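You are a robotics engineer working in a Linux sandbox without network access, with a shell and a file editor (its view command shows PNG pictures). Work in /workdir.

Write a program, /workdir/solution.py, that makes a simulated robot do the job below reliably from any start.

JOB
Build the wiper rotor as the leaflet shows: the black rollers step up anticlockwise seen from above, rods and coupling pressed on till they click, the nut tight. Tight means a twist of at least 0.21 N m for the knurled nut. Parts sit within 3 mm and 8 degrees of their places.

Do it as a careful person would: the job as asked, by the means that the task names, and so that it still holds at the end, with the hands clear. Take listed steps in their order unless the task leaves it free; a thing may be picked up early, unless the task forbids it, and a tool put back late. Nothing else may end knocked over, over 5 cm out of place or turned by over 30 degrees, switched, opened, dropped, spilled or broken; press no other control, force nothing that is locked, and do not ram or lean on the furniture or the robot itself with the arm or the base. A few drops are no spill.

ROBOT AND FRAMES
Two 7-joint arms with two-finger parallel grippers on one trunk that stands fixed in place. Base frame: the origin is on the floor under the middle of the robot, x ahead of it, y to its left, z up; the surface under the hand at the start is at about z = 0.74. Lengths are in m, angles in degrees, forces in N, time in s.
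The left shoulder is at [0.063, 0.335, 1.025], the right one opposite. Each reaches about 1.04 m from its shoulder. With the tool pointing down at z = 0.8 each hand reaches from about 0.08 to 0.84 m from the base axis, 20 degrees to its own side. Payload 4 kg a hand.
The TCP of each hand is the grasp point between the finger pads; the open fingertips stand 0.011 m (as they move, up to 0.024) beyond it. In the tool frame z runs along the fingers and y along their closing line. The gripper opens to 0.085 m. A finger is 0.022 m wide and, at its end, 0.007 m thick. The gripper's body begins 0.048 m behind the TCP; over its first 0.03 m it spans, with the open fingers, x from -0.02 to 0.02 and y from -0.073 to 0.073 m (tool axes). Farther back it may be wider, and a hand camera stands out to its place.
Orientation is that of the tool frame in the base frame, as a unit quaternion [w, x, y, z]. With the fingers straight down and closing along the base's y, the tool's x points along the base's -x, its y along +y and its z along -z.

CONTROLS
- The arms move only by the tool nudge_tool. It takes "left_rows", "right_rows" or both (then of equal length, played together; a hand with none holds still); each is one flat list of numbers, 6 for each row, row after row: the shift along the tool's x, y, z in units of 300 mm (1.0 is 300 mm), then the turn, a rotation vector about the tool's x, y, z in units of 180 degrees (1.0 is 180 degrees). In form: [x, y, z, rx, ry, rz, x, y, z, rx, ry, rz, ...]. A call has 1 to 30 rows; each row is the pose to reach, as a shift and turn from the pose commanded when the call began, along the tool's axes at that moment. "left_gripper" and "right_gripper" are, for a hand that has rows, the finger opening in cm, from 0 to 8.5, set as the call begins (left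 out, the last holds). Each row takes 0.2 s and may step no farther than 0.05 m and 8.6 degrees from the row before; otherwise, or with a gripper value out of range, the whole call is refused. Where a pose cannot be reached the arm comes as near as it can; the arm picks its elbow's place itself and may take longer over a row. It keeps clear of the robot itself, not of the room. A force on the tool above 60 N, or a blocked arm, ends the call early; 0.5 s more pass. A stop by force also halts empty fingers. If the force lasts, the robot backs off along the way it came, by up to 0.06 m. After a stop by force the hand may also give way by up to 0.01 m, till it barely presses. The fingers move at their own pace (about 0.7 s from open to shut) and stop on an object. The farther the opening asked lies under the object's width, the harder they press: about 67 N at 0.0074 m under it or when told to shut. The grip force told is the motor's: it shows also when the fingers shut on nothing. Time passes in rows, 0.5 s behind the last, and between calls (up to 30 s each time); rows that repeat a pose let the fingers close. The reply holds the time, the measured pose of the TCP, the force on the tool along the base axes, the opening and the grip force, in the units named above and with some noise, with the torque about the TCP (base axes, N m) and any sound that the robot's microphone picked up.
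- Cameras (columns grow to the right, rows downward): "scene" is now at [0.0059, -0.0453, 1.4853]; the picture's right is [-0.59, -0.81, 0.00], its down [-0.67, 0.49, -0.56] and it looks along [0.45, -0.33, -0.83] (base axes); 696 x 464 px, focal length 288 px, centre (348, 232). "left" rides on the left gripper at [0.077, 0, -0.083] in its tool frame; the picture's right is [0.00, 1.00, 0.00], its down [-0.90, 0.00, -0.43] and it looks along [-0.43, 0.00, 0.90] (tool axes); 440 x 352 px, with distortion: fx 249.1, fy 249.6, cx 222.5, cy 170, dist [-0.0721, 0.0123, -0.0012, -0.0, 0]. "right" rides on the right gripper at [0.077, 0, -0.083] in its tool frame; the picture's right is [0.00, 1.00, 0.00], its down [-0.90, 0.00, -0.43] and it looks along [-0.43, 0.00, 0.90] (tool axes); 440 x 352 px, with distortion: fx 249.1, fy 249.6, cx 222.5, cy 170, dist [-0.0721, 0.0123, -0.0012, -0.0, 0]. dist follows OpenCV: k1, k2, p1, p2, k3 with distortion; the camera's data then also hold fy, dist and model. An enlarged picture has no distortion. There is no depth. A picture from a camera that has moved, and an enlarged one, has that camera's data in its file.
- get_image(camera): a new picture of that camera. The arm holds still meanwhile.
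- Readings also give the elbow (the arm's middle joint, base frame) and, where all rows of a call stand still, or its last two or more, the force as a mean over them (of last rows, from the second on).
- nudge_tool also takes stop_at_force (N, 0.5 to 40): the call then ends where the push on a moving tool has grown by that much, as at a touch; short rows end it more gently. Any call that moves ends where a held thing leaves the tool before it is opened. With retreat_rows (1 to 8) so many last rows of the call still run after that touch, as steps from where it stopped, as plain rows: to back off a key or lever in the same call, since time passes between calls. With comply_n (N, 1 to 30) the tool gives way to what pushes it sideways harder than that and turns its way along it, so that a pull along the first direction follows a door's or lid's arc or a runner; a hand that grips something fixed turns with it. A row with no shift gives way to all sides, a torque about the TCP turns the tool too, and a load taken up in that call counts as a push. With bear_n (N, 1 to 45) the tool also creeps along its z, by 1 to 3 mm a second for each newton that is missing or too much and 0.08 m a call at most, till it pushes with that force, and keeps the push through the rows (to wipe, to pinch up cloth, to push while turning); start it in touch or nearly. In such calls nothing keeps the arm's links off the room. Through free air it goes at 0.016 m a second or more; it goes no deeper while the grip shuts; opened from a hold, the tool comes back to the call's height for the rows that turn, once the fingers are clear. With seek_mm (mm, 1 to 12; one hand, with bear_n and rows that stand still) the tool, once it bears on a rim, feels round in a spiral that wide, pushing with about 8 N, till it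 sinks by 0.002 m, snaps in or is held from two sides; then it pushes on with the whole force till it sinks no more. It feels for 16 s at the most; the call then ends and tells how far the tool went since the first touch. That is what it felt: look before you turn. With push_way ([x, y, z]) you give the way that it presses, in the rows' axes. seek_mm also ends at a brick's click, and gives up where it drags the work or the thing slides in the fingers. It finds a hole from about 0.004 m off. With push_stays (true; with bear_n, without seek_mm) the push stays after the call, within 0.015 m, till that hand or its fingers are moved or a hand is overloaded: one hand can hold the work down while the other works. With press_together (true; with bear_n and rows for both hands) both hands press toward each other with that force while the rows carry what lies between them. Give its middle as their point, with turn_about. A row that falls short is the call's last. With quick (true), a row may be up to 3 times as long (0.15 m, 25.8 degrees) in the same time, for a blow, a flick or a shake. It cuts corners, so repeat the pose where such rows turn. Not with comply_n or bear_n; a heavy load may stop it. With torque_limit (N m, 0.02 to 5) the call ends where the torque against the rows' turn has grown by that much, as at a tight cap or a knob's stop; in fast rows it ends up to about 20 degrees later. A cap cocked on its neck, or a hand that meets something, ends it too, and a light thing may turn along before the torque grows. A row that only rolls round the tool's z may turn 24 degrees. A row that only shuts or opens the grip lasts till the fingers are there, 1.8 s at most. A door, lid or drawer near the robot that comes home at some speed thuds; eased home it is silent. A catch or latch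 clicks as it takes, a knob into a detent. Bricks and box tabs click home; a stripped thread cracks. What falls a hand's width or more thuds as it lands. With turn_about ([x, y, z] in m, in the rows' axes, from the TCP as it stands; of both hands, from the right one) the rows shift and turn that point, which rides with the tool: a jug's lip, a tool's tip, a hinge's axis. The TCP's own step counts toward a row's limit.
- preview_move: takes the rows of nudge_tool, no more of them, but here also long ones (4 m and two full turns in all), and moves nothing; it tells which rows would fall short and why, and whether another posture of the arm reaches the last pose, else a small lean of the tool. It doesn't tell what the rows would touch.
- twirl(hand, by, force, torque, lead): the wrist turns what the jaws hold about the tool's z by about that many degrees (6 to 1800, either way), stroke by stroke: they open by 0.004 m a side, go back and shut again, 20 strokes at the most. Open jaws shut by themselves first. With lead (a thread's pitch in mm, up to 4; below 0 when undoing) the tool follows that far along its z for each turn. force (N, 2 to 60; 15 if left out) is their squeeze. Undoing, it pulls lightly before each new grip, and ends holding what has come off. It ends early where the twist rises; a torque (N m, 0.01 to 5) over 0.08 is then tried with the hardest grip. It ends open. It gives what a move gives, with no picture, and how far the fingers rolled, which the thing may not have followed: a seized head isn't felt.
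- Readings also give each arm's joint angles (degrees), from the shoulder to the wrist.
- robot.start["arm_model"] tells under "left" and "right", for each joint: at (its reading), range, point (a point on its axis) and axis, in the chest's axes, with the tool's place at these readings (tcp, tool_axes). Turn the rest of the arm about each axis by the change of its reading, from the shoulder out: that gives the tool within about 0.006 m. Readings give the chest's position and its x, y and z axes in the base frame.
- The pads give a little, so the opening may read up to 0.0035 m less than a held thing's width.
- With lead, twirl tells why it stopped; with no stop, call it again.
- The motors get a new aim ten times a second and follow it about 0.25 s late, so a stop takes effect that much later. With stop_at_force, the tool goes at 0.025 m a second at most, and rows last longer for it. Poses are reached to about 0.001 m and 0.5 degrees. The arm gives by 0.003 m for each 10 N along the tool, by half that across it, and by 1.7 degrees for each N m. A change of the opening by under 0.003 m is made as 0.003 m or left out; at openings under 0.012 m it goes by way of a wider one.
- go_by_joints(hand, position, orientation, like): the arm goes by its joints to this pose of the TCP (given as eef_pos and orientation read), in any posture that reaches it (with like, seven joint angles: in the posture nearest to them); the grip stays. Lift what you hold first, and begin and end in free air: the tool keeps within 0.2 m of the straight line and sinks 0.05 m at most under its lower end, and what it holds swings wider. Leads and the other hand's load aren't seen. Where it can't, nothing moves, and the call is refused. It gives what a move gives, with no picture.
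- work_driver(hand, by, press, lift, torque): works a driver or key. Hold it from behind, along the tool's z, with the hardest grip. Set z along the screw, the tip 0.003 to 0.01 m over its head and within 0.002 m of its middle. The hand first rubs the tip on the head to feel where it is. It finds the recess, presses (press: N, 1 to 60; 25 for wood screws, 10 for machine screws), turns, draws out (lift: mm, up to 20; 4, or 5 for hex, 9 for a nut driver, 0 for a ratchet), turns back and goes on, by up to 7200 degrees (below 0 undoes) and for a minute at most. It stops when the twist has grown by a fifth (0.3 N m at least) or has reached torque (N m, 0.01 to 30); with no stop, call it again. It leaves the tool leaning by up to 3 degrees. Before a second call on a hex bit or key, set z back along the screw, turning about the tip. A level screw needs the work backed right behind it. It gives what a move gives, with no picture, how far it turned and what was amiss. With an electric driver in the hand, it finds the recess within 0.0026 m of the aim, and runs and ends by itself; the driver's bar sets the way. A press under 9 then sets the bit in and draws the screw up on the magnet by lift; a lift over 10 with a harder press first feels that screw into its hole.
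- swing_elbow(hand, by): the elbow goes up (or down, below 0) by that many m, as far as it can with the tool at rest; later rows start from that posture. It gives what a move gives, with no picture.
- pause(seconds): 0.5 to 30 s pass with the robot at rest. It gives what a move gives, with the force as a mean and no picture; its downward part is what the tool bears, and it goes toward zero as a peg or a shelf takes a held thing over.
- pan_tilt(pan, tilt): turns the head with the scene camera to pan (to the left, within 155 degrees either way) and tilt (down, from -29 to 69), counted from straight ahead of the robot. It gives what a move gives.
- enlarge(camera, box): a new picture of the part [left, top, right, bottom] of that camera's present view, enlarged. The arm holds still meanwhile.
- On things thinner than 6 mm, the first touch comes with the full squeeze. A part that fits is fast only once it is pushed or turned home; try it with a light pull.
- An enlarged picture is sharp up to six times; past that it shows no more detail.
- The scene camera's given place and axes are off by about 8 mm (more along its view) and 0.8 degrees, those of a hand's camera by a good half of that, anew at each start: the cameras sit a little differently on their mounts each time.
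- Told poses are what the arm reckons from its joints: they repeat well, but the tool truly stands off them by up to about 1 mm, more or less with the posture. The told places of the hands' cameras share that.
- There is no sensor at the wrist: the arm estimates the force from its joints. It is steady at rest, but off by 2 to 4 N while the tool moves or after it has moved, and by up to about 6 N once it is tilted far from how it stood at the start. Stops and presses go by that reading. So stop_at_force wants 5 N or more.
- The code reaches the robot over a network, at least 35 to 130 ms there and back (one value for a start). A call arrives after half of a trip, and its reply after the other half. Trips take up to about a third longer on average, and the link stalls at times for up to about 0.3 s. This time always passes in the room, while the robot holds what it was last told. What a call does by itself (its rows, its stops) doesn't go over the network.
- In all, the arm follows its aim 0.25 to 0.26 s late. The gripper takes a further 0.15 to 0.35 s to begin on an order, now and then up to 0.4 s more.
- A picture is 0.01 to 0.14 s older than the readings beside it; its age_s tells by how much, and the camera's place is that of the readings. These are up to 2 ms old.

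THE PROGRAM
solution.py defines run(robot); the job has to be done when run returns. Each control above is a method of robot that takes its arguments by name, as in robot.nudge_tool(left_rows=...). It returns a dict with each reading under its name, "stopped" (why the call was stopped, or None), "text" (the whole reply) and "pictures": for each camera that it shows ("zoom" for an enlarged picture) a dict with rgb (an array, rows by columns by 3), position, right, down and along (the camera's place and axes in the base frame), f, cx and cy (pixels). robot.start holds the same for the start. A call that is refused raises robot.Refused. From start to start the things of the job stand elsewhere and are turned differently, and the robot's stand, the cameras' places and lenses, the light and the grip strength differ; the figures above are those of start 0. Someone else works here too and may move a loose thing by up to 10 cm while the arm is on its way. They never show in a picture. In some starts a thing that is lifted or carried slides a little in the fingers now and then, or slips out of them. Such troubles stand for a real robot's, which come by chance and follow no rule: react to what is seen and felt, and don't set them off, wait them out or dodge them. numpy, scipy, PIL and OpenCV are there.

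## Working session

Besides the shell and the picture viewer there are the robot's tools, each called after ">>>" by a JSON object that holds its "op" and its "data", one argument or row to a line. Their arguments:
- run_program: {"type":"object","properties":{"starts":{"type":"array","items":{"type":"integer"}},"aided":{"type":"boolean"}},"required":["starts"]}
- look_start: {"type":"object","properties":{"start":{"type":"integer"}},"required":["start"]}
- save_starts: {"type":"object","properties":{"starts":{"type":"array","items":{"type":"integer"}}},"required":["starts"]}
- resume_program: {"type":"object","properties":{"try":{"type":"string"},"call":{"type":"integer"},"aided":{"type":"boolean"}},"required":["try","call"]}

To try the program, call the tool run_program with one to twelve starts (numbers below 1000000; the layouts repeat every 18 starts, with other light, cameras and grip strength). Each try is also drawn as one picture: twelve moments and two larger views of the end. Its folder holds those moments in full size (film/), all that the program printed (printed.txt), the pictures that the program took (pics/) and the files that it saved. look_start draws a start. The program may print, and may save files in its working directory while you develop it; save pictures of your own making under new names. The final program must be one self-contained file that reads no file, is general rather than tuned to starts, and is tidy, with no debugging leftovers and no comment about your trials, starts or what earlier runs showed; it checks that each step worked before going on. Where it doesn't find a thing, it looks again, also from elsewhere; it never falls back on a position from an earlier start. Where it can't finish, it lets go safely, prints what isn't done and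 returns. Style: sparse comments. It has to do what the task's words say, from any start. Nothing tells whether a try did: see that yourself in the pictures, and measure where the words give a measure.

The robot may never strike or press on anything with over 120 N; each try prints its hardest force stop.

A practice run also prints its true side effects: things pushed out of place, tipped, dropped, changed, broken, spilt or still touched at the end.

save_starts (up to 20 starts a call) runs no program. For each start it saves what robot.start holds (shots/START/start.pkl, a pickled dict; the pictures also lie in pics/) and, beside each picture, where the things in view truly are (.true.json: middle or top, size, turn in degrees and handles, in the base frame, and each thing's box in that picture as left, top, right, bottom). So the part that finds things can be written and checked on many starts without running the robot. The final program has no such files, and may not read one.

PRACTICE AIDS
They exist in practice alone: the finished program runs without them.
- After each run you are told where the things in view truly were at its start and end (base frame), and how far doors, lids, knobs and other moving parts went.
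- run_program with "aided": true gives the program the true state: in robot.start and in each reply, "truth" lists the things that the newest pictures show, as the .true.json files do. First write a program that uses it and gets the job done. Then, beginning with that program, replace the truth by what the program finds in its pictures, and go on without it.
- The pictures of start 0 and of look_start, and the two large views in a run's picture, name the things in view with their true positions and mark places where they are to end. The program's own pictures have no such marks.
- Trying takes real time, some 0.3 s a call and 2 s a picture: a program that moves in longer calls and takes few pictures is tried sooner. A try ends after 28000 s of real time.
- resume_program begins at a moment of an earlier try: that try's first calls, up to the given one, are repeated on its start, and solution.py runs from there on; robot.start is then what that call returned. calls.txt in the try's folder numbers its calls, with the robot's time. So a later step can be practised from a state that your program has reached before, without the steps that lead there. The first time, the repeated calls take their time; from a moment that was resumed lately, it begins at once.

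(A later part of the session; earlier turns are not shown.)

```bash
cd /workdir && cat src/e_plan.py; sed -n 1,330p src/f_job.py
```

```text
# ---------------------------------------------------------------- planning

TILTS = (0, -6, 6, -12, 12, -18, 18, -25, 25, -32, 32)
LEANS = range(-60, 46, 5)       # the tilts for turning a fallen part
YAWS = range(0, 360, 10)
GAP = 14.0                      # how much wider than a part the fingers come down
CORNERS = np.array([(i, j, k) for i in (0, 1) for j in (0, 1) for k in (0, 1)])


def price(option):
    return option[0]


def extent(R, boxes):
    """How far the boxes reach from the TCP towards -x, -y and -z."""
    return -(boxes[:, CORNERS, [0, 1, 2]].reshape(-1, 3) @ R.T).min(0)


def lowest(tool, boxes, cloud, margin):
    """The least height of the TCP over this spot at which the boxes clear the cloud."""
    near = cloud[np.linalg.norm(cloud[:, :2] - tool.p[:2], axis=1) < 140 + 300 * norm(tool.R[:2, 2])]
    q, d = tool.local(near)[:, None], 1e-9 - tool.R[2]
    a, b = (boxes[:, 0] - margin - q) / d, (boxes[:, 1] + margin - q) / d
    enter, leave = np.minimum(a, b).max(-1), np.maximum(a, b).min(-1)
    return tool.p[2] + leave[enter < leave].max(initial=-1000)


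def strain(tool, spare):
    """A cost for awkward postures; infinite unless the arm reaches them with that much to spare."""
    span, bend, roll, swivel = posture(tool)
    if min(span - 246, 730 - span, 2 * (bend - 11), 2 * (115.5 - bend), 168 - abs(roll), 88 - swivel) < spare:
        return np.inf
    x, y, _ = tool((0, 0, -WRIST_TO_TCP))
    cramped = max(0, y - 200) / 20 + max(0, 230 - x) / 8    # by the left arm and the trunk
    return max(0, span - 695, 290 - span) / 12 + max(0, bend - 100, 25 - bend) / 10 + 0.4 * (roll / 120) ** 4 + cramped


def within_reach(tool, spare=0):
    """The same TCP, with the tool leant as far as the arm needs; spare keeps the wrist from straightening out."""
    for _ in range(80):
        span, bend, _, swivel = posture(tool)
        way = 1 if span > 727 or bend > 114 else -1 if span < 249 or bend < 12 + spare or swivel > 87 - 2 * spare else 0
        if not way:
            break
        tool = Pose(tool.p, turn(way * heading(bearing(tool.p - SHOULDERS['right']) - 90)) @ tool.R)
    return tool


def outward(p):
    """The yaw at which the wrist's roll is in the middle of its range."""
    return bearing(p - SHOULDERS['right']) + 180


def sweep(start, goal):
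    """Poses from start to goal; the wrist rolls the way that keeps it within its range."""
    yaws = [bearing(pose.R[:, 1]) - 90 for pose in (start, goal)]
    leans = [tool_axes(yaw).T @ pose.R for yaw, pose in zip(yaws, (start, goal))]
    rolls = [wrap(yaw - outward(pose.p)) for yaw, pose in zip(yaws, (start, goal))]
    change = turn_of(leans[0].T @ leans[1])
    poses = []
    for t in np.linspace(0, 1, 2 + int(max(norm(goal.p - start.p) / 15, abs(rolls[1] - rolls[0]) / 5, norm(change) / 4))):
        p = start.p + t * (goal.p - start.p)
        poses.append(Pose(p, tool_axes(outward(p) + rolls[0] + t * (rolls[1] - rolls[0])) @ leans[0] @ turn(t * change)))
    return poses


def taut(heights):
    """The lowest arch that lies on or above all the heights."""
    out = np.array(heights, float)
    for i in range(len(out)):
        for j in range(i + 2, len(out)):
            out[i:j + 1] = np.maximum(out[i:j + 1], np.linspace(heights[i], heights[j], j - i + 1))
    return out


def route(start, goal, boxes, cloud, wall, floor):
    """Poses from over the start to over the goal that pass above everything."""
    poses = sweep(start, goal)
    heights = np.linspace(max(floor, start.p[2]), max(floor, goal.p[2]), len(poses))
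    spares = [0] + [9] * (len(poses) - 2) + [0]
    for _ in range(5):
        poses = [within_reach(Pose((*pose.p[:2], z), pose.R), spare) for pose, z, spare in zip(poses, heights, spares)]
        poses = [pose.shifted((0, max(0, wall + extent(pose.R, boxes)[1] - pose.p[1]), 0)) for pose in poses]
        needed = np.array([max(lowest(pose, boxes, cloud, 18), BENCH + 50 + extent(pose.R, boxes)[2]) for pose in poses])
        if (needed < heights + 1).all():
            return poses
        heights = taut(np.maximum(heights, needed))
    raise Trouble('there is no clear way for the hand')


def longest_leg(hand, poses, boxes, cloud, wall, floor):
    """The index of a pose far along the route that one even turn of the joints reaches clear of everything."""
    def clear(pose):
        _, side, under = extent(pose.R, boxes)
        return pose.p[1] - side > wall - 5 and pose.p[2] > max(floor - 10, BENCH + 41 + under, lowest(pose, boxes, cloud, 9))

    last = len(poses) - 1
    while last:
        angles = hand.chain.solve(poses[last])
        if abs(angles[0] - hand.joints[0]) < 75 and all(map(clear, hand.chain.swing(hand.joints, angles)[1:-1])):
            break
        last = last * 2 // 3
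    return last


def grasp_pose(kind, foot, yaw, tilt, pinch=None):
    """The tool as it grips a part that stands at foot."""
    R, slope = tool_axes(yaw, tilt), abs(np.sin(np.radians(tilt)))
    aside = np.clip(tilt / 2.5, -8, 8) * (kind.height < 15 and not pinch)
    touch = foot + UP * ((pinch or kind.pinch) + (11 - abs(aside)) * slope)
    return Pose(touch - R @ (aside, 0, tip_reach(kind.width)), R)


def fallen_grasp(part, yaw, tilt):
    kind = part.kind
    half = (kind.width if part.rest == 90 else kind.height) / 2
    middle = part.pose(100 * UP) if kind is ROD else part.middle
    return grasp_pose(kind, middle - half * UP, yaw, tilt, max(0.5, half - 10))


def open_boxes(width, gap=GAP):
    """The room that the gripper takes as it opens or shuts round a part that wide."""
    return np.concatenate([gripper_boxes(width + gap), gripper_boxes(width)[7:9]])


def any_grips(part):
    """Every way to take hold of a part, as (cost, tool pose, gap, its pose once the pads have squared it)."""
    kind, axis, floor = part.kind, part.pose.R[:, 2], part.points[:, 2].min() + 0.5
    if abs(axis[2]) > 0.98:
        ways = [(part.middle + (kind.height / 2 - 4) * UP, yaw, 0) for yaw in range(0, 360, 6)]
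    else:
        sides = (0, 180) if kind is ROD or part.askew else (0, 90, 180, 270)
        ways = [(part.middle + along * axis, bearing(axis) + side + skew, skew) for side in sides
                for along in (range(-56, 57, 14) if kind is ROD else [0]) for skew in (0, -10, 10, -20, 20)]
    grips = []
    for spot, yaw, skew in ways:
        pose = upright(spot, skew) * part.pose.shifted(-spot)
        width = kind.width_at(Pose(R=tool_axes(yaw).T) * pose)
        for tilt, aside in product(range(-45, 46, 5), (0, -7, 7)):
            R = tool_axes(yaw, tilt)
            depth = min(5 if width == kind.width else 10, (spot[2] - floor - 11 * abs(R[2, 0]) - aside * R[2, 0]) / -R[2, 2])
            if depth > 1:
                cost = abs(tilt) / 15 + abs(aside) / 7 + abs(skew) / 5 + norm((spot - part.middle)[:2]) / 40
                grips.append((cost, Pose(spot - R @ (aside, 0, tip_reach(width) - depth), R), 9 + abs(skew) / 2, pose))
    return sorted(grips, key=price)


def landings(kind, grip, rest):
    """The ways to let go of a part held at grip so that it settles in that rest, as (cost, tool pose over the origin)."""
    half, across = (kind.width / 2, kind.height / 2) if rest == 90 else (kind.height / 2, kind.width / 2)
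    out = []
    for tilt in LEANS:
        R = tool_axes(0, tilt)
        part = Part(kind, Pose(R=R) * grip)
        height = max(-part.pose(kind.hull)[:, 2].min(), extent(R, open_boxes(kind.width_at(grip)))[2] + 0.5)
        off, fall = abs(part.pose.lean - rest), height + part.middle[2] - half
        if off <= max(2.6, np.degrees(np.arctan2(across, half)) - 22) and fall < 10:
            out.append((off / 12 + fall / 4 + abs(tilt) / 15, Pose(height * UP - part.middle * (1, 1, 0), R)))
    return sorted(out, key=price)


def distance(points, cloud):
    """How far each point is from the cloud, seen from above."""
    return cKDTree(cloud[:, :2]).query(points[:, :2])[0]

# ---------------------------------------------------------------- the job

HOVER = 22.0
TIGHT = 0.21
TRIM_SPREAD = vec(3, 3, 5, 0.5, 0.5, 0.5)
SCANS = [[(320, -170), (470, -170), (620, -170)],
         [(600, 30), (450, 30), (300, 30), (300, -330), (450, -330), (600, -330)]]


class Seat:
    """A place on the rotor: where the part's foot ends, and the height at which it first engages."""

    def __init__(self, name, kind, foot, entry):
        self.name, self.kind, self.foot, self.entry = name, kind, foot, entry
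        self.rise = entry - foot[2]


def seats():
    """All the seats, in the leaflet's order; the sockets are counted anticlockwise."""
    rod_top = ROD_FOOT + ROD.height
    out = [Seat(f'guide rod {name}', ROD, s + ROD_FOOT * UP, SOCKET_TOP) for name, s in zip('ABC', SOCKETS)]
    out += [Seat(f'thrust ring on rod {name}', RING, s + SOCKET_TOP * UP, rod_top) for name, s in zip('ABC', SOCKETS)]
    stacks = [SOCKET_TOP + RING.height] * 3
    for layer in range(3):
        for k, (name, s) in enumerate(zip('ABC', SOCKETS)):
            kind = BLACK if k == layer else WHITE
            out.append(Seat(f'{kind.label} in layer {layer + 1} of rod {name}', kind, s + stacks[k] * UP, rod_top))
            stacks[k] += kind.height
    height = SHOULDER
    for kind in (SPIDER, DISH, NUT):
        out.append(Seat(kind.label, kind, height * UP, SHAFT_TOP))
        height += kind.height
    return out + [Seat(COUPLING.label, COUPLING, COUPLING_FOOT * UP, SHAFT_TOP)]


class Strokes:
    """Turns the nut clockwise in strokes; between them the fingers go back open."""

    def __init__(self, job, seat):
        self.job, self.hand, self.seat = job, job.hand, seat
        self.tilt, self.first, self.length = job.plan_strokes(seat)
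        self.foot, self.turned = job.rotor(seat.foot), 0.0

    def pose(self, push=0.0):
        height = max(0.0, RUN_DOWN - self.job.wound) * THREAD_PITCH / 360
        return grasp_pose(NUT, self.foot + (height - push) * UP, self.first - self.turned, self.tilt)

    def follow(self, rows, **options):
        if self.hand.play(rows, onward=True, **options):
            raise Trouble('a stroke on the nut was cut short')

    def release(self):
        for _ in range(2):
            if self.hand.opening < NUT.width + 6:
                self.follow([self.pose()] * 3, grip=NUT.width + 10)

    def take(self):
        self.release()
        self.foot, self.turned = self.job.rotor(self.seat.foot), 0.0
        self.follow(eased(sweep(self.hand.aim, self.pose())))
        self.hand.grip(0)
        if abs(self.hand.opening - NUT.width) > 4:
            self.hand.grip(NUT.width + 10)
            raise Trouble('the fingers did not close on the nut')

    def turn(self, by, push):
        """Turns on, aiming push mm too low so as to bear down; returns the twist that is felt."""
        if not 0 < self.turned <= self.length - by + 0.1:
            self.take()
        rows, count = [], int(np.ceil(by / 8))
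        for _ in range(count):
            self.turned += by / count
            self.job.wound += by / count
            rows.append(self.pose(push))
        self.follow(rows)
        return self.hand.torque[2]


class Job:
    def __init__(self, robot):
        self.robot = robot
        self.hand, self.spare = Hand(robot, 'right'), Hand(robot, 'left')
        self.rotor = self.rack = self.leaflet = None
        self.held = None      # its pose is in the tool's frame
        self.parts, self.fitted = [], []
        self.done = 0
        self.slot = None      # where the last rod stood in the rack
        self.upset = False    # whether anything may have fallen over
        self.missed = []      # tool poses that the arm did not reach
        self.wound = 0.0      # how far the nut has been turned

    # -- what is where

    def built(self, without=None):
        return sum((seat.kind.shape.at(*seat.foot) for seat in self.fitted if seat is not without), DISC + BOSSES + SHAFT)

    def screens(self, without=None):
        out = [(self.built(without), self.rotor)] if self.rotor else []
        out += [(RACK, self.rack)] if self.rack else []
        return out + ([(self.held.kind.shape, self.hand.tool * self.held.pose)] if self.held else [])

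    def cloud(self, without=None):
        out = [np.zeros((0, 3))] + [part.points for part in self.parts if part is not without]
        if self.rotor:
            out.append(self.rotor(self.built().tops()))
        if self.rack:
            out += [self.rack(RACK.tops()), self.rack(LOGGER), self.leaflet(LEAFLET)]
        return np.vstack(out)

    def wall(self):
        return self.rack.p[1] + WALL if self.rack else -480.0

    def boxes(self, opening=0):
        boxes = gripper_boxes(max(opening, self.hand.opening))
        if self.held:
            points = self.held.pose(self.held.kind.hull)
            boxes = np.concatenate([boxes, [(points.min(0), points.max(0))]])
        return boxes

    def left_over(self, kind):
        return kind.count - sum(seat.kind is kind for seat in self.fitted) - bool(self.held and self.held.kind is kind)

    # -- getting about

    def above_shaft(self, tool):
        least = BENCH + SHAFT_TOP + 14 + extent(tool.R, gripper_boxes(self.hand.opening))[2]
        return tool.shifted(UP * max(0.0, least - tool.p[2]))

    def travel(self, goal, grip=None, high=False):
        """Up, over everything and down; if high, the whole way lies above the shaft, wherever the rotor may be now."""
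        hand = self.hand
        room = self.boxes(grip or 0), self.cloud(), self.wall(), self.above_shaft(goal).p[2] if high else 0
        first, *poses = route(hand.tool, goal, *room)
        stopped = None
        if norm(first.p - hand.tool.p) > 3 or abs((grip or hand.opening) - hand.opening) > 3:
            stopped = hand.go(first, 0.8, grip=grip)
        while poses and not stopped:
            last = longest_leg(hand, poses, *room)
            try:
                stopped = hand.jump(poses[last])
            except self.robot.Refused:
                last = min(last, 5)
                stopped = hand.play(eased([hand.tool] + poses[:last + 1], 0.8))
                hand.raise_elbow(self.wall())
            del poses[:last + 1]
        if not stopped and (norm(goal.p - hand.tool.p) > 6 or norm(turn_of(goal.R.T @ hand.tool.R)) > 2):
            stopped = hand.go(goal, 0.8)
        if stopped:
            raise Trouble('the move was cut short')
        if norm(hand.tool.p - goal.p) > 8 or norm(turn_of(goal.R.T @ hand.tool.R)) > 8:
            self.missed.append(goal)
            raise Trouble('the hand fell short of its goal')

    def carry(self, goal):
        """Keeps the held part low over the mat until it is near the rotor."""
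        away = (self.hand.tool.p - self.rotor.p) * (1, 1, 0)
        height = 50 + extent(goal.R, self.boxes())[2]
        low = Pose(self.rotor.p + away * min(1, 215 / norm(away)) + height * UP, goal.R)
        cost, short = self.crowding(low, self.boxes(), self.cloud(), 0)
        if cost < np.inf and not short and self.hand.tool.p[2] < low.p[2] + 20:
            self.travel(low)
        self.travel(goal, high=True)

    def lift(self, height):
        self.hand.go(within_reach(self.hand.tool.shifted(height * UP)), 0.5)

    def crowding(self, tool, boxes, cloud, rise, spare=3):
        """The cost of a tool pose that is reached from rise above, and how far short of it the hand has to stop."""
        cost = strain(tool, spare) + strain(tool.shifted(rise * UP), spare)
        if cost == np.inf or tool.p[1] - extent(tool.R, boxes)[1] < self.wall() + spare - 3:
            return np.inf, 0.0
        cost += sum(8 for pose in self.missed if norm(pose.p - tool.p) < 120 and norm(pose.R - tool.R) < 0.6)
        short, roomy = (max(0.0, lowest(tool, boxes, cloud, margin) - tool.p[2]) for margin in (3, 9))
        return cost + short / 25 + min(roomy - short, 25) / 10, short

    def viewpoint(self, target, distance, roll, tilt):
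        """A tool pose above the shaft's height from which the camera looks at target, or None."""
        R = tool_axes(outward(target) + roll, tilt)
        tool = within_reach(self.above_shaft(Pose(target - distance * R @ MOUNT.R[:, 2] - R @ MOUNT.p, R)))
        cost, short = self.crowding(tool, self.boxes(), self.cloud(), 0)
        return tool if cost < 7 and not short else None

    # -- looking round

    def survey(self, spots):
        views = []
        for x, y in spots:
            self.travel(within_reach(Pose((x, y, BENCH + 380), tool_axes(180, -8))), None if self.held else 85)
            views += [self.hand.snap(box) for box in ([0, 0, 250, 200], [190, 0, 440, 200])]
        return views

    def find_rotor(self, views):
        support, pose = max((sight_rotor(view, self.built()) for view in views), key=lambda f: f[0])
        if support > 0.5:
            self.rotor = upright(pose.p, self.rotor.yaw + wrap(pose.yaw - self.rotor.yaw, 120)) if self.rotor else pose
        return support > 0.5

    def find_rack(self, views):
        score, pose = max((sight_rack(view) for view in views), key=lambda f: f[0])
        if score > 0.55:
            self.rack, self.leaflet = pose, sight_leaflet(views, pose)
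        return score > 0.55

    def measure_rotor(self, play, turns, least=0.5):
        """The rotor's pose as seen from where the hand is, or None; play is how far the camera may be off."""
        built, screens = self.built(), self.screens()[1:]
        view = self.hand.look(self.rotor(DISC.tops()), 8 + 3 * play)
        for yaws in turns:
            poses = [self.rotor * upright((0, 0, 0), yaw) for yaw in yaws]
            pose = view.search(built, poses, level_grid(5 + 2 * play, 0.8), 0.8, screens)
            pose = fit([view], built, pose, (3, 3, play, 0, 0, 2), screens=screens)
            if view.support(built, pose, screens) > least and view.support(marks(built), pose, screens) > 0.4:
                return view, pose
        return None

    def see_rotor(self, play=1.0):
        sighting = self.measure_rotor(play, ([0], range(-30, 31, 2)))
        if sighting:
            return sighting
        if not self.find_rotor([self.hand.snap([0, 0, *FRAME])]) and not any(self.find_rotor(self.survey(s)) for s in SCANS):
            raise GiveUp('the rotor cannot be found')
        raise Trouble('the rotor is not where it was')

    def take_stock(self, views):
        """Lists the loose parts that stand on the mat; returns whether all were seen."""
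        kinds = [kind for kind in LOOSE if self.left_over(kind)]
        sightings = [(part, view) for view in views for part in sight_parts(view, kinds) if self.on_mat(part)]
        self.parts = [part for part in self.parts if part.kind is ROD and not part.rest]
        for part in sorted(distinct(sightings, self.screens()), key=lambda p: -p.merit):
            if self.upset or self.missing(part.kind, 0) > 0:
                self.parts.append(part)
        return not any(self.missing(kind) > 0 for kind in kinds)

    def on_mat(self, part):
        return self.leaflet.local(part.middle)[:2].min() < 0

    def missing(self, kind, merit=0.57):
        return self.left_over(kind) - sum(part.kind is kind and part.merit > merit for part in self.parts)

    def look_round(self):
        """Finds the rotor and the loose parts anew; what may have fallen is looked at closely."""
        known, views = [part for part in self.parts if not part.rest], []
        for spots in SCANS:
            views += self.survey(spots)
            self.find_rotor(views)
            if self.take_stock(views) and not self.upset:
                return
        seen, self.parts = self.parts, []
        for part in seen:
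            stayed = any(old.kind is part.kind and norm(old.middle - part.middle) < 8 for old in known)
            if part.merit > 0.57 and (stayed or not self.upset) or part.kind is SPIDER:
                self.parts.append(part)
        if self.missing(ROD) > 0 and self.sighted(ROD, upright(self.slot), self.screens()):
            self.enter(Part(ROD, upright(self.slot)))
        for kind in [ROD] + LOOSE:
            if self.missing(kind) > 0 and kind.body:
                self.search(kind, views, [part for part in seen if part.kind is kind and part not in self.parts])

    def enter(self, part):
        if part and all(norm(part.middle - other.middle) > 12 for other in self.parts):
            self.parts.append(part)

    def search(self, kind, views, standing):
        """Examines whatever looks like a missing part of this kind, the likeliest first."""
        def promise(part):
            at = self.rack.local(part.middle)
            return part.merit - 0.4 * ((at < WORK_AREA[0]) | (at > WORK_AREA[1])).any()

        screens = self.screens() + [part.screen for part in self.parts]
        fallen = distinct([(p, view) for view in views for p in sight_fallen(view, kind, screens) if self.on_mat(p)], screens)
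        tried = []
        for guess in sorted(fallen + standing, key=promise, reverse=True):
            if self.missing(kind) > 0 and len(tried) < 6 and all(norm(guess.middle - p) > 15 for p in tried):
                part = self.examine(guess)
                tried.append((part or guess).middle)
                self.enter(part)
        for part in standing:
            if self.missing(kind, 0) > 0 and not (kind.keyed and self.upset):
                self.enter(part)

    def examine(self, part):
        """The part as it rests, from close looks from several sides; None if it isn't there."""
        screens, views, rolls = self.screens() + [p.screen for p in self.parts if p is not part], [], []
        for roll in (0, -70, 70, -35, 35, -110, 110, -145, 145):
            places = [self.viewpoint(part.middle, 250, roll, tilt) for tilt in (10, -5, -25)]
            places = [place for place in places if place and not screened(screens, part.middle[None], place(MOUNT.p))[0]]
            if places and len(views) < 3 and all(abs(roll - other) > 60 for other in rolls):
                self.travel(places[0], high=True)
                views.append(self.hand.look(part.points, 25))
                rolls.append(roll)
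        found = identify(views, part, screens) if views else None
        return found and Part(part.kind, found.pose)

    def sighted(self, kind, pose, screens, rise=0):
        """Whether such a part stands at pose, or up to rise higher; it is looked for from several sides if need be."""
        shape = kind.shape if kind in (ROD, COUPLING) else Shape(kind.shape.rims[:2], cores=kind.shape.walls + kind.shape.cores)
        tops = pose(circle(0, 0, kind.height + rise + 1, kind.width / 2, 12)[0])
        places = [self.hand.tool] * (norm((self.hand.tool.p - pose.p)[:2]) < 70)
        places += [self.viewpoint(tops.mean(0), 230, roll, -5) for roll in (0, -50, -100, 50, 100, -140)]
        for place in [p for p in places if p and screened(screens, tops, p(MOUNT.p)).mean() < 0.45][:3]:
            if place is not self.hand.tool:
                self.travel(place, high=True)
            view = self.hand.look(tops, 16 + rise)
            near = view.search(shape, [pose], np.arange(rise + 1)[:, None] * UP, 1, screens)
            found = fit([view], shape, near, (0.7, 0.7, 3, 0, 0, 0), screens=screens)
            if view.support(shape, found, screens) > 0.55 and abs(found.p[2] - near.p[2]) < 6 and has_colour(view, kind, found):
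                return True
        return False

    def calibrate(self):
        """Finds how the camera sits on its mount from pictures of the rotor's disc."""
        sightings = []
        for roll, tilt in ((-100, -20), (-50, 8), (0, -28), (50, 8), (100, -20), (20, -10), (-30, -15), (-70, 0), (-130, 0)):
            goal = self.viewpoint(self.rotor.p + 12 * UP, 320, roll, tilt)
            if goal and len(sightings) < 5:
                self.travel(goal, high=True)
                sightings.append(self.see_rotor(6))
        if len(sightings) < 2:
            raise GiveUp('the rotor is out of reach')
        views, poses = zip(*sightings)

        def misfit(x):
            gaps = [view.told.varied(x[:6])(view.eye.local(pose.p)) - x[6:] for view, pose in zip(views, poses)]
            return np.r_[2 * np.ravel(gaps), x[:6] / TRIM_SPREAD, x[8] - BENCH]

        x = least_squares(misfit, np.r_[np.zeros(6), self.rotor.p]).x
        rotor, trim = fit(views, self.built(), upright(x[6:], poses[0].yaw), (5, 5, 1, 0, 0, 3),
                          trim=x[:6], trim_spread=TRIM_SPREAD)
        if min(view.support(self.built(), rotor) for view in views) < 0.6:
```

```bash
cd /workdir && sed -n 330,824p src/f_job.py
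```

```text
        if min(view.support(self.built(), rotor) for view in views) < 0.6:
            self.rotor = poses[-1]
            raise Trouble('the pictures of the rotor do not agree')
        self.rotor, self.hand.trim = rotor, trim

    def prepare(self):
        self.spare.go(Pose((400, 400, BENCH + 380), tool_axes(30)))
        home = Pose((430, -170, BENCH + 380), tool_axes(190, -8))
        try:
            self.hand.jump(home)
        except self.robot.Refused:
            self.travel(home, high=True)
        views = []
        for spots in SCANS:
            views += self.survey(spots)
            if self.find_rotor(views) and self.find_rack(views):
                break
        else:
            raise GiveUp('the rotor or the rod rack cannot be found')
        self.parts = [Part(ROD, upright(self.rack(slot))) for slot in RACK_SLOTS]
        first = self.rotor
        self.insist('calibrating the camera', self.calibrate)
        for view in views:
            view.eye = view.told.varied(self.hand.trim)
        self.find_rack(views)
        self.parts = [Part(ROD, upright(self.rack(slot))) for slot in RACK_SLOTS]
        self.slot = self.parts[0].pose.p
        if norm(self.rotor.p - first.p) > 20 or not self.take_stock(views):
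            self.look_round()

    # -- choosing grips

    def seated(self, seat, yaw, grip, rise=0.0):
        return self.rotor * upright(seat.foot + rise * UP, yaw) * grip.inverse()

    def placing(self, grip, seat, cloud, spare=3):
        """For a part held at grip: the cost of the best way onto its seat, its yaw there and how far it slides."""
        kind = seat.kind
        boxes, built = gripper_boxes(kind.width + 10), self.built()
        rise = seat.rise + HOVER
        heights = (seat.rise + 2, rise + kind.height / 2, rise + kind.height, kind.height + 2)
        watched = np.vstack([circle(*(seat.foot + z * UP), 9, 4)[0] for z in heights])
        options = [(np.inf, 0, 0.0)]
        for yaw in range(0, 360, 120 if kind is SPIDER else 10 if spare else 5):
            tool = self.seated(seat, yaw, grip)
            cost, short = self.crowding(tool, boxes, cloud, rise, spare)
            if cost < np.inf and tool.lean > 137 and short <= kind.slide * (1 if spare else 1.1):
                eye = self.rotor.local(tool(MOUNT.p)) + rise * UP
                cost += 10 * built.hides(watched, eye).mean()
                if kind is ROD:
                    cost += 0.6 * (1 - np.cos(np.radians(bearing(eye - seat.foot) - bearing(seat.foot))))
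                options.append((cost, yaw, short))
        return min(options)

    def plan_strokes(self, seat):
        """The tilt, first yaw and length of the strokes that turn the nut."""
        foot, boxes, cloud = self.rotor(seat.foot), gripper_boxes(NUT.width + 10), self.cloud()
        yaws, options = outward(foot) + np.arange(150, -151, -10), [(np.inf, 0, 0, 0)]
        for tilt in TILTS[:9]:
            costs = [self.crowding(grasp_pose(NUT, foot, yaw, tilt), boxes, cloud, 35) for yaw in yaws]
            costs = [np.inf if short else cost for cost, short in costs]
            options += [(max(costs[i:i + n + 1]) + abs(tilt) / 6 + 36 / n, tilt, yaws[i], 10 * n)
                        for n in (4, 6, 8, 10, 12) for i in range(len(yaws) - n)]
        if min(options)[0] == np.inf:
            raise GiveUp('there is no room to turn the nut')
        return min(options)[1:]

    def choose_grasp(self, part, seat):
        """The cost and tool pose of the grip that best suits both the part's place and its seat."""
        kind, cloud, built = part.kind, self.cloud(without=part), self.built()
        boxes, top = open_boxes(kind.width), self.rotor.local(part.pose.p + kind.height * UP)[None]
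        best = (np.inf, None)
        for tilt in TILTS:
            onward = None
            for yaw in YAWS if abs(tilt) / 12 < best[0] else ():
                tool = grasp_pose(kind, part.pose.p, yaw, tilt)
                cost, short = self.crowding(tool, boxes, cloud, 55)
                cost += abs(tilt) / 12 + 0.1 * (tilt > 0)
                if short > 0 or cost >= best[0]:
                    continue
                cost += 3 * built.hides(top, self.rotor.local(tool(MOUNT.p) + 45 * UP))[0]
                if onward is None or kind is SPIDER:
                    onward = self.placing(tool.inverse() * part.pose, seat, cloud)[0]
                best = min(best, (cost + onward, tool), key=price)
        return best

    def choose_turn(self, part, seat):
        """For a fallen part: the cost and tool pose of a grip that lets it be turned a quarter, and its pose."""
        kind, cloud, options = part.kind, self.cloud(without=part), [(np.inf, None, None)]
        for way in [part] if kind.keyed else [part, part.reversed()]:
            for yaw in bearing(way.pose.R[:, 2]) + vec(0, 180) if part.rest == 90 else range(0, 360, 20):
                for tilt in LEANS:
                    tool = fallen_grasp(way, yaw, tilt)
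                    cost, short = self.crowding(tool, open_boxes(kind.width), cloud, 55)
                    if cost == np.inf or short:
                        continue
                    grip, onward = tool.inverse() * way.pose, np.inf
                    if kind is not ROD:
                        onward = min([c for c, _ in landings(kind, grip, part.rest - 90)], default=np.inf)
                    elif tilt < -45 and grip.R[0, 2] < 0:
                        onward = min(self.placing(grip, seat, cloud)[0], 10 if self.choose_slot(grip) else np.inf)
                    options.append((cost + abs(tilt) / 15 + onward, tool, way.pose))
        return min(options, key=price)

    def choose_shift(self, part):
        """The tool pose, gap and part's pose of the best grip that gets at the part, if narrowly; or None."""
        cloud, best = self.cloud(without=part), (np.inf, None)
        for first, tool, gap, pose in any_grips(part):
            if first < best[0]:
                boxes = open_boxes(part.kind.width_at(tool.inverse() * pose), gap) + [[1.5], [-1.5]]
                cost, short = self.crowding(tool, boxes, cloud, 55)
                best = min(best, (np.inf if short else first + cost, (tool, gap, pose)), key=price)
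        return best[1]

    def choose_landing(self, rest):
        """The tool pose that leaves the held part on a free spot in that rest, handy for the next grip; or None."""
        kind, grip, cloud = self.held.kind, self.held.pose, self.cloud()
        boxes, spots = open_boxes(kind.width_at(grip)), self.rack(SPOTS)
        room = distance(spots, cloud) - kind.width / 2
        costs = np.linalg.norm(spots - self.hand.tool.p, axis=1) / 200 + np.maximum(0, 60 - room) / 20
        best = (np.inf, None)
        for first, landing in landings(kind, grip, rest)[:3]:
            for i in np.argsort(costs):
                for yaw in range(0, 360, 20) if room[i] > 20 and first + costs[i] < best[0] else ():
                    tool = upright(spots[i], yaw) * landing
                    part = Part(kind, tool * grip)
                    cost, short = self.crowding(tool, boxes, cloud, 55)
                    cost += first + costs[i]
                    if short or cost >= best[0] or distance(part.points, cloud).min() < 20:
                        continue
                    if rest:
                        way = bearing(part.pose.R[:, 2])
                        grips = [(way, -55)] + [(way + 180, 30)] * (kind is not ROD)
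                        onward = [self.crowding(fallen_grasp(part, *g), boxes, cloud, 55) for g in grips]
                        cost += min([c for c, short in onward if not short], default=20)
                    best = min(best, (cost, tool), key=price)
        return best[1]

    def choose_slot(self, grip):
        """The tool pose that stands a rod held at grip back in the rack, or None."""
        tools, cloud = [upright(self.slot, yaw) * grip.inverse() for yaw in YAWS], self.cloud()
        costs = [self.crowding(tool, open_boxes(ROD.width), cloud, 55) for tool in tools]
        costs = [np.inf if short or grip.lean < 137 else cost for cost, short in costs]
        return tools[np.argmin(costs)] if min(costs) < np.inf else None

    # -- picking

    def fetch(self, seat):
        """Picks up a part for the seat; one that has fallen over or is hemmed in is seen to first."""
        looked = False
        for _ in range(10):
            parts = sorted((p for p in self.parts if p.kind is seat.kind), key=lambda p: norm(p.pose.p - self.rotor.p))
            best = (np.inf,)
            for part in parts:
                if part.standing and best[0] > 6:
                    best = min(best, (*self.choose_grasp(part, seat), part), key=price)
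            if best[0] < np.inf:
                return self.pick(best[2], best[1])
            if not any(self.make_room(part) if part.standing else self.turn_over(part, seat) for part in parts):
                if looked:
                    break
                self.look_round()
                looked = True
            if self.held:
                return
        raise Trouble(f'no {seat.kind.label} is to be had')

    def review(self, part):
        """Takes a close look at a listed part; returns its new entry, or None if it isn't there."""
        found = self.examine(part)
        self.parts.remove(part)
        self.parts += [found] * bool(found)
        return found

    def turn_over(self, fallen, seat):
        """Turns a fallen part a quarter towards standing; a rod stays in the hand. Returns whether that got anywhere."""
        part = self.review(fallen)
        if not part or part.standing:
            return bool(part)
        cost, tool, pose = self.choose_turn(part, seat)
        if cost == np.inf or part.askew:
            return self.make_room(part)
        part.pose = pose
        self.pick(part, tool)
        if part.kind is not ROD:
            self.put_down((part.rest - 90, part.rest))
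        return True

    def make_room(self, part):
        """Moves the part, or else a neighbour that hems it in, to a free spot; returns whether any could be moved."""
        def apart(other):
            return -1 if other is part else distance(other.points, part.points).min()

        for other in sorted((p for p in self.parts if apart(p) < 60 and (p.kind is not ROD or p.rest)), key=apart):
            other = other if other is part or other.standing else self.review(other)
            grip = other and self.choose_shift(other)
            if grip:
                tool, gap, other.pose = grip
                self.pick(other, tool, gap)
                self.put_down((90,) if other.kind is ROD else (0, 90, 180))
                return True
        return False

    def pick(self, part, tool, gap=GAP):
        """Takes the part with the tool at about that pose, and lifts it."""
        hand, kind = self.hand, part.kind
        width = kind.width_at(tool.inverse() * part.pose)
        depth = part.points[:, 2].max() - tool((0, 0, tip_reach(width)))[2]
        self.travel(tool.shifted(UP * (depth + 25)), grip=width + gap)
        if part.standing:
            tool = tool.shifted(self.pinpoint(part))
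            hand.go(tool.shifted(UP * (depth + 5)))
        hand.go(tool, stop_at_force=9)
        if hand.tool.p[2] < tool.p[2] + 2.5:
            hand.grip(0)
        self.parts.remove(part)
        if not width - 4.5 < hand.opening < width + 2.5:
            hand.grip(width + gap)
            self.lift(50)
            self.parts += [part] * (kind is ROD and part.standing)
            self.upset = True
            self.look_round()
            raise Trouble(f'the fingers did not get hold of the {kind.label}')
        hand.heard, grip = '', hand.tool.inverse() * part.pose
        self.held = Part(kind, grip.shifted((0, -grip(kind.height / 2 * UP)[1], 0)), merit=part.standing)
        self.lift(45 if kind is ROD else 25)
        self.confirm_hold()

    def pinpoint(self, part):
        """Measures a standing part from close above; returns how far off it was thought to be."""
        kind, shape, before = part.kind, part.kind.shape, part.pose
        screens, tops = self.screens(), before(shape.tops())
        view = self.hand.look(np.vstack([tops, tops - min(60, kind.height) * UP]), 16)
        pose = view.search(shape, [upright(before.p, before.yaw)], level_grid(10, 0.7), 0.7, screens)
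        pose = fit([view], shape, pose, (2, 2, 0.7, 0, 0, 4), screens=screens)
        if view.support(shape, pose, screens) < (0.58 if has_colour(view, kind, pose) else 0.8):
            self.parts.remove(part)
            self.look_round()
            raise Trouble(f'the {kind.label} is not where it was')
        part.pose = pose if kind is SPIDER else upright(pose.p, self.hand.tool.yaw + 180)
        if kind is ROD:
            self.slot = pose.p
        return pose.p - before.p

    def put_down(self, rests=(0, 90, 180)):
        """Leaves the held part on a free spot, in the first of the rests that the grip allows."""
        hand, kind = self.hand, self.held.kind
        for rest in rests:
            racked = kind is ROD and rest == 0
            tool = self.choose_slot(self.held.pose) if racked else self.choose_landing(rest)
            if tool:
                break
        else:
            raise GiveUp(f'there is no place for the {kind.label}')
        self.travel(tool.shifted(UP * (25 + RACK_TOP * racked)))
        hand.go(tool, stop_at_force=6)
        if racked and hand.tool.p[2] > tool.p[2] + 15:
            hand.bear(8, seek_mm=4)
        self.confirm_hold()
        left = Part(kind, hand.tool * self.held.pose)
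        yaw = bearing(left.pose.R[:, 2]) if rest else left.pose.yaw
        hand.let_go(kind.width_at(self.held.pose) + GAP)
        self.held, self.upset = None, True
        self.parts.append(Part(kind, kind.at_rest(vec(*left.middle[:2], BENCH), yaw, rest)))
        self.lift(50)

    def holding(self):
        return self.hand.opening > self.held.kind.width_at(self.held.pose) - 5

    def confirm_hold(self):
        if not self.holding():
            raise Trouble(f'the {self.held.kind.label} has left the fingers')

    def see_held(self, widely=False):
        """Measures how the part sits in the fingers; returns how well the picture bears that out."""
        kind, shape = self.held.kind, self.held.kind.shape
        view = self.hand.look((self.hand.tool * self.held.pose)(kind.hull), 22 if widely else 12)
        last = view.tool * self.held.pose
        spread = (2, 2, 2, 3, 3, 4) if kind is SPIDER else (2, 0.5, 2, 0.5, 3, 0)
        pose = fit([view], shape, last, spread)
        if widely:
            pivot, needed = view.tool((0, 0, 12)), view.support(shape, pose) + 0.05
            turned = [Pose(pivot, turn(a * view.tool.R[:, 1])) * last.shifted(-pivot) for a in np.arange(-24, 25, 1.5)]
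            for across in (0, -4, 4):
                shifts = grid(last.R[:, 2], view.tool.R[:, 1], 24, 1, 0.5) + across * view.tool.R[:, 0]
                other = fit([view], shape, view.search(shape, turned, shifts, 0.7), spread)
                if view.support(shape, other) > needed:
                    pose, needed = other, view.support(shape, other) + 0.05
        support = view.support(shape, pose)
        if support > (0.45 if widely else 0.72):
            self.held.pose = view.tool.inverse() * pose
        return support

    def inspect(self):
        """Measures the held part beside the rotor, with the mat behind it."""
        tool = self.hand.tool
        asides = [within_reach(tool.shifted(120 * heading(bearing(tool.R[:, 1]) + a))) for a in (0, 180, -40, 220)]
        for aside in sorted(asides, key=lambda t: round(self.crowding(t, self.boxes(), self.cloud(), 0)[0] / 3, 0))[:2]:
            self.travel(aside, high=True)
            if self.see_held(widely=True) > 0.45:
                return
        raise Trouble(f'the {self.held.kind.label} cannot be made out in the fingers')

    # -- fitting

    def gap(self, seat):
        """How far the held part's foot is above its seat."""
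        return self.rotor.local(self.hand.tool(self.held.pose.p))[2] - seat.foot[2]

    def line_up(self, seat):
        """Brings the held part to just above where it engages; returns its yaw on the rotor and how far it will slide."""
        inspected = False
        for _ in range(5):
            cost, yaw, short = self.placing(self.held.pose, seat, self.cloud(), spare=0)
            if cost == np.inf:
                self.put_down()
                raise Trouble(f'the {seat.kind.label} cannot be fitted with this grip')
            planned = self.seated(seat, yaw, self.held.pose, seat.rise + HOVER)
            self.carry(within_reach(self.above_shaft(planned)))
            self.rotor = self.see_rotor()[1]
            if not inspected and (self.held.merit < 1 or self.see_held() <= 0.72):
                self.inspect()
                inspected = True
                continue
            change = planned.inverse() * self.seated(seat, yaw, self.held.pose, seat.rise + HOVER)
            if norm(change.p) < 5 and norm(turn_of(change.R)) < 3:
                goal = self.seated(seat, yaw, self.held.pose, seat.rise + 4)
                self.hand.play(eased([self.hand.tool, goal.shifted(12 * UP), goal], 0.5))
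                self.confirm_hold()
                return yaw, short
        raise Trouble(f'the {seat.kind.label} keeps shifting in the fingers')

    def insert(self, seat):
        """Lowers the held part onto the rotor; rods and coupling are pressed till they click."""
        hand, kind = self.hand, seat.kind
        yaw, short = self.line_up(seat)
        self.held.merit = 0
        goal = self.seated(seat, yaw, self.held.pose, short or -4)
        engaged = max(short + 3, {ROD: 8, SPIDER: 7, NUT: 14, COUPLING: 10}.get(kind, seat.rise - 12))
        for _ in range(2):
            if self.gap(seat) > engaged:
                hand.go(goal, stop_at_force=7)
        if kind is COUPLING:
            self.press(kind, 10)
        if self.gap(seat) > engaged:
            hand.bear(8, seek_mm=4)
        self.confirm_hold()
        if self.gap(seat) > engaged or kind is ROD and not self.press_home(kind):
            hand.unload()
            self.lift(seat.rise + HOVER + 10 - self.gap(seat))
            raise Trouble(f'the {kind.label} did not go home')
        hand.let_go(kind.width + 10)
        self.held = None
        self.fitted.append(seat)

    def press(self, kind, force):
        """Bears down; the coupling, which jams under a plain push, is twisted to and fro meanwhile."""
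        twists = (-6, -12, -6, 0, 6, 12, 6, 0) * (kind is COUPLING)
        self.hand.bear(force, [upright(self.rotor.p, a) * self.hand.tool.shifted(-self.rotor.p) for a in twists])

    def press_home(self, kind):
        """Presses harder and harder; returns whether it clicked."""
        for force in (14, 19, 25, 31, 38, 44):
            if not self.clicked():
                self.press(kind, force)
        return self.clicked()

    def clicked(self):
        return 'snap' in self.hand.heard or 'click' in self.hand.heard

    def press_top(self, seat):
        """Presses on the part's top with the shut fingertips, which cannot slip as the pads may."""
        hand, kind = self.hand, seat.kind
        self.withdraw()
        hand.grip(0)
        corner = vec(11 * np.clip(-10 * hand.tool.R[2, 0], -1, 1) * (kind is COUPLING), 0, tip_reach(0))
        touch = Pose(self.rotor(seat.foot + kind.height * UP) - hand.tool.R @ corner, hand.tool.R)
        hand.go(touch.shifted(20 * UP))
        hand.go(touch, stop_at_force=7)
        clicked = self.press_home(kind)
        hand.unload()
        self.lift(30)
        hand.grip(kind.width + 20)
        if not clicked:
            raise Trouble(f'the {kind.label} did not click')

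    def rotor_spin(self):
        """How far the rotor has been turned clockwise since it was last measured."""
        before, sighting = self.rotor, self.measure_rotor(1.0, [range(-30, 5, 2)], 0.62)
        if sighting:
            self.rotor = sighting[1]
        return wrap(before.yaw - self.rotor.yaw)

    def tighten(self, seat):
        """Turns the nut till it takes the rotor, pressed onto the mat, along or the pads slip on it."""
        self.withdraw()
        strokes = Strokes(self, seat)
        self.travel(strokes.pose(-35), grip=NUT.width + 10)
        self.rotor, self.hand.aim = self.see_rotor()[1], self.hand.tool
        idle, twists, dragging, twist = [], [], [], 0.0
        while self.wound + strokes.length < RUN_DOWN - 250:
            idle.append(strokes.turn(strokes.length, 2))
            if self.rotor_spin() > 20:
                break
        while twist < 1.2 * TIGHT and self.wound < RUN_DOWN + 1500 and len(dragging) < 8:
            twists.append(strokes.turn(10, min(6 + 1.5 * len(dragging), 12)) - np.median(idle or [0]))
            if self.rotor_spin() > 3:
                dragging.append(twists[-1])
            twist = max(np.mean(dragging[-3:]) if len(dragging) > 1 else 0, np.mean(twists[-6:]) if len(twists) > 5 else 0)
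        strokes.release()
        strokes.follow(eased([self.hand.aim, strokes.pose(-12)]))
        if twist < TIGHT:
            raise GiveUp('the nut does not come tight')
        print(f'The nut took a twist of about {twist:.2f} N m.')

    def withdraw(self):
        fingers = gripper_boxes(self.hand.opening)[7:11]
        fingers[:, 0, 1] = fingers[:, 0, 1].min()
        self.lift(max(25.0, lowest(self.hand.tool, fingers, self.cloud(), 8) - self.hand.tool.p[2]))

    def check(self, seat):
        if self.sighted(seat.kind, self.rotor * upright(seat.foot), self.screens(without=seat)):
            return
        self.fitted.remove(seat)
        self.upset = True
        self.look_round()
        if self.missing(seat.kind) <= 0:
            raise Trouble(f'the {seat.kind.label} is not on its seat')
        print(f'{seat.name}: it went on, but cannot be made out')
        self.fitted.append(seat)

    def trace_loss(self, seat):
        """Finds a part that has slipped out; over its seat it may have slid into place."""
        kind, pose = seat.kind, self.rotor * upright(seat.foot)
        over = norm((self.hand.tool(self.held.pose.p) - pose.p)[:2]) < 40
        self.held, self.upset = None, True
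        self.hand.grip(kind.width + 10)
        if over:
            self.fitted.append(seat)
            self.withdraw()
            if self.sighted(kind, pose, self.screens(without=seat), {ROD: 6, NUT: 14, COUPLING: 6}.get(kind, 0)):
                return
            self.fitted.remove(seat)
        self.look_round()

    def fit_part(self, seat):
        if self.held and not self.holding():
            self.trace_loss(seat)
        if seat not in self.fitted:
            if not self.held:
                self.fetch(seat)
            self.insert(seat)
        if seat.kind is NUT:
            self.tighten(seat)
        if seat.kind in (ROD, COUPLING) and not self.clicked():
            self.press_top(seat)
        self.withdraw()
        self.check(seat)

    # -- the whole job

    def insist(self, name, step, *arguments):
        for _ in range(10):
            try:
                return step(*arguments)
            except (Trouble, self.robot.Refused) as trouble:
                print(f'{name}: {trouble}')
        raise GiveUp(f'{name} keeps failing')

    def stand_back(self):
        """Puts down whatever is held and takes the hand out of the way."""
        if self.held and self.holding():
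            self.put_down()
        self.held = None
        self.withdraw()
        self.travel(within_reach(self.above_shaft(self.hand.tool).shifted(60 * UP)), grip=85)

    def build(self):
        self.prepare()
        for seat in seats():
            self.insist(seat.name, self.fit_part, seat)
            self.done += 1


def run(robot):
    job = Job(robot)
    try:
        job.build()
        print('The rotor is built.')
    except (GiveUp, Trouble, robot.Refused) as reason:
        print(f'Stopped: {reason}. Not done:', ', '.join(seat.name for seat in seats()[job.done:]))
    try:
        job.stand_back()
    except (GiveUp, Trouble, robot.Refused) as reason:
        print(f'The hand stays where it is: {reason}.')
```

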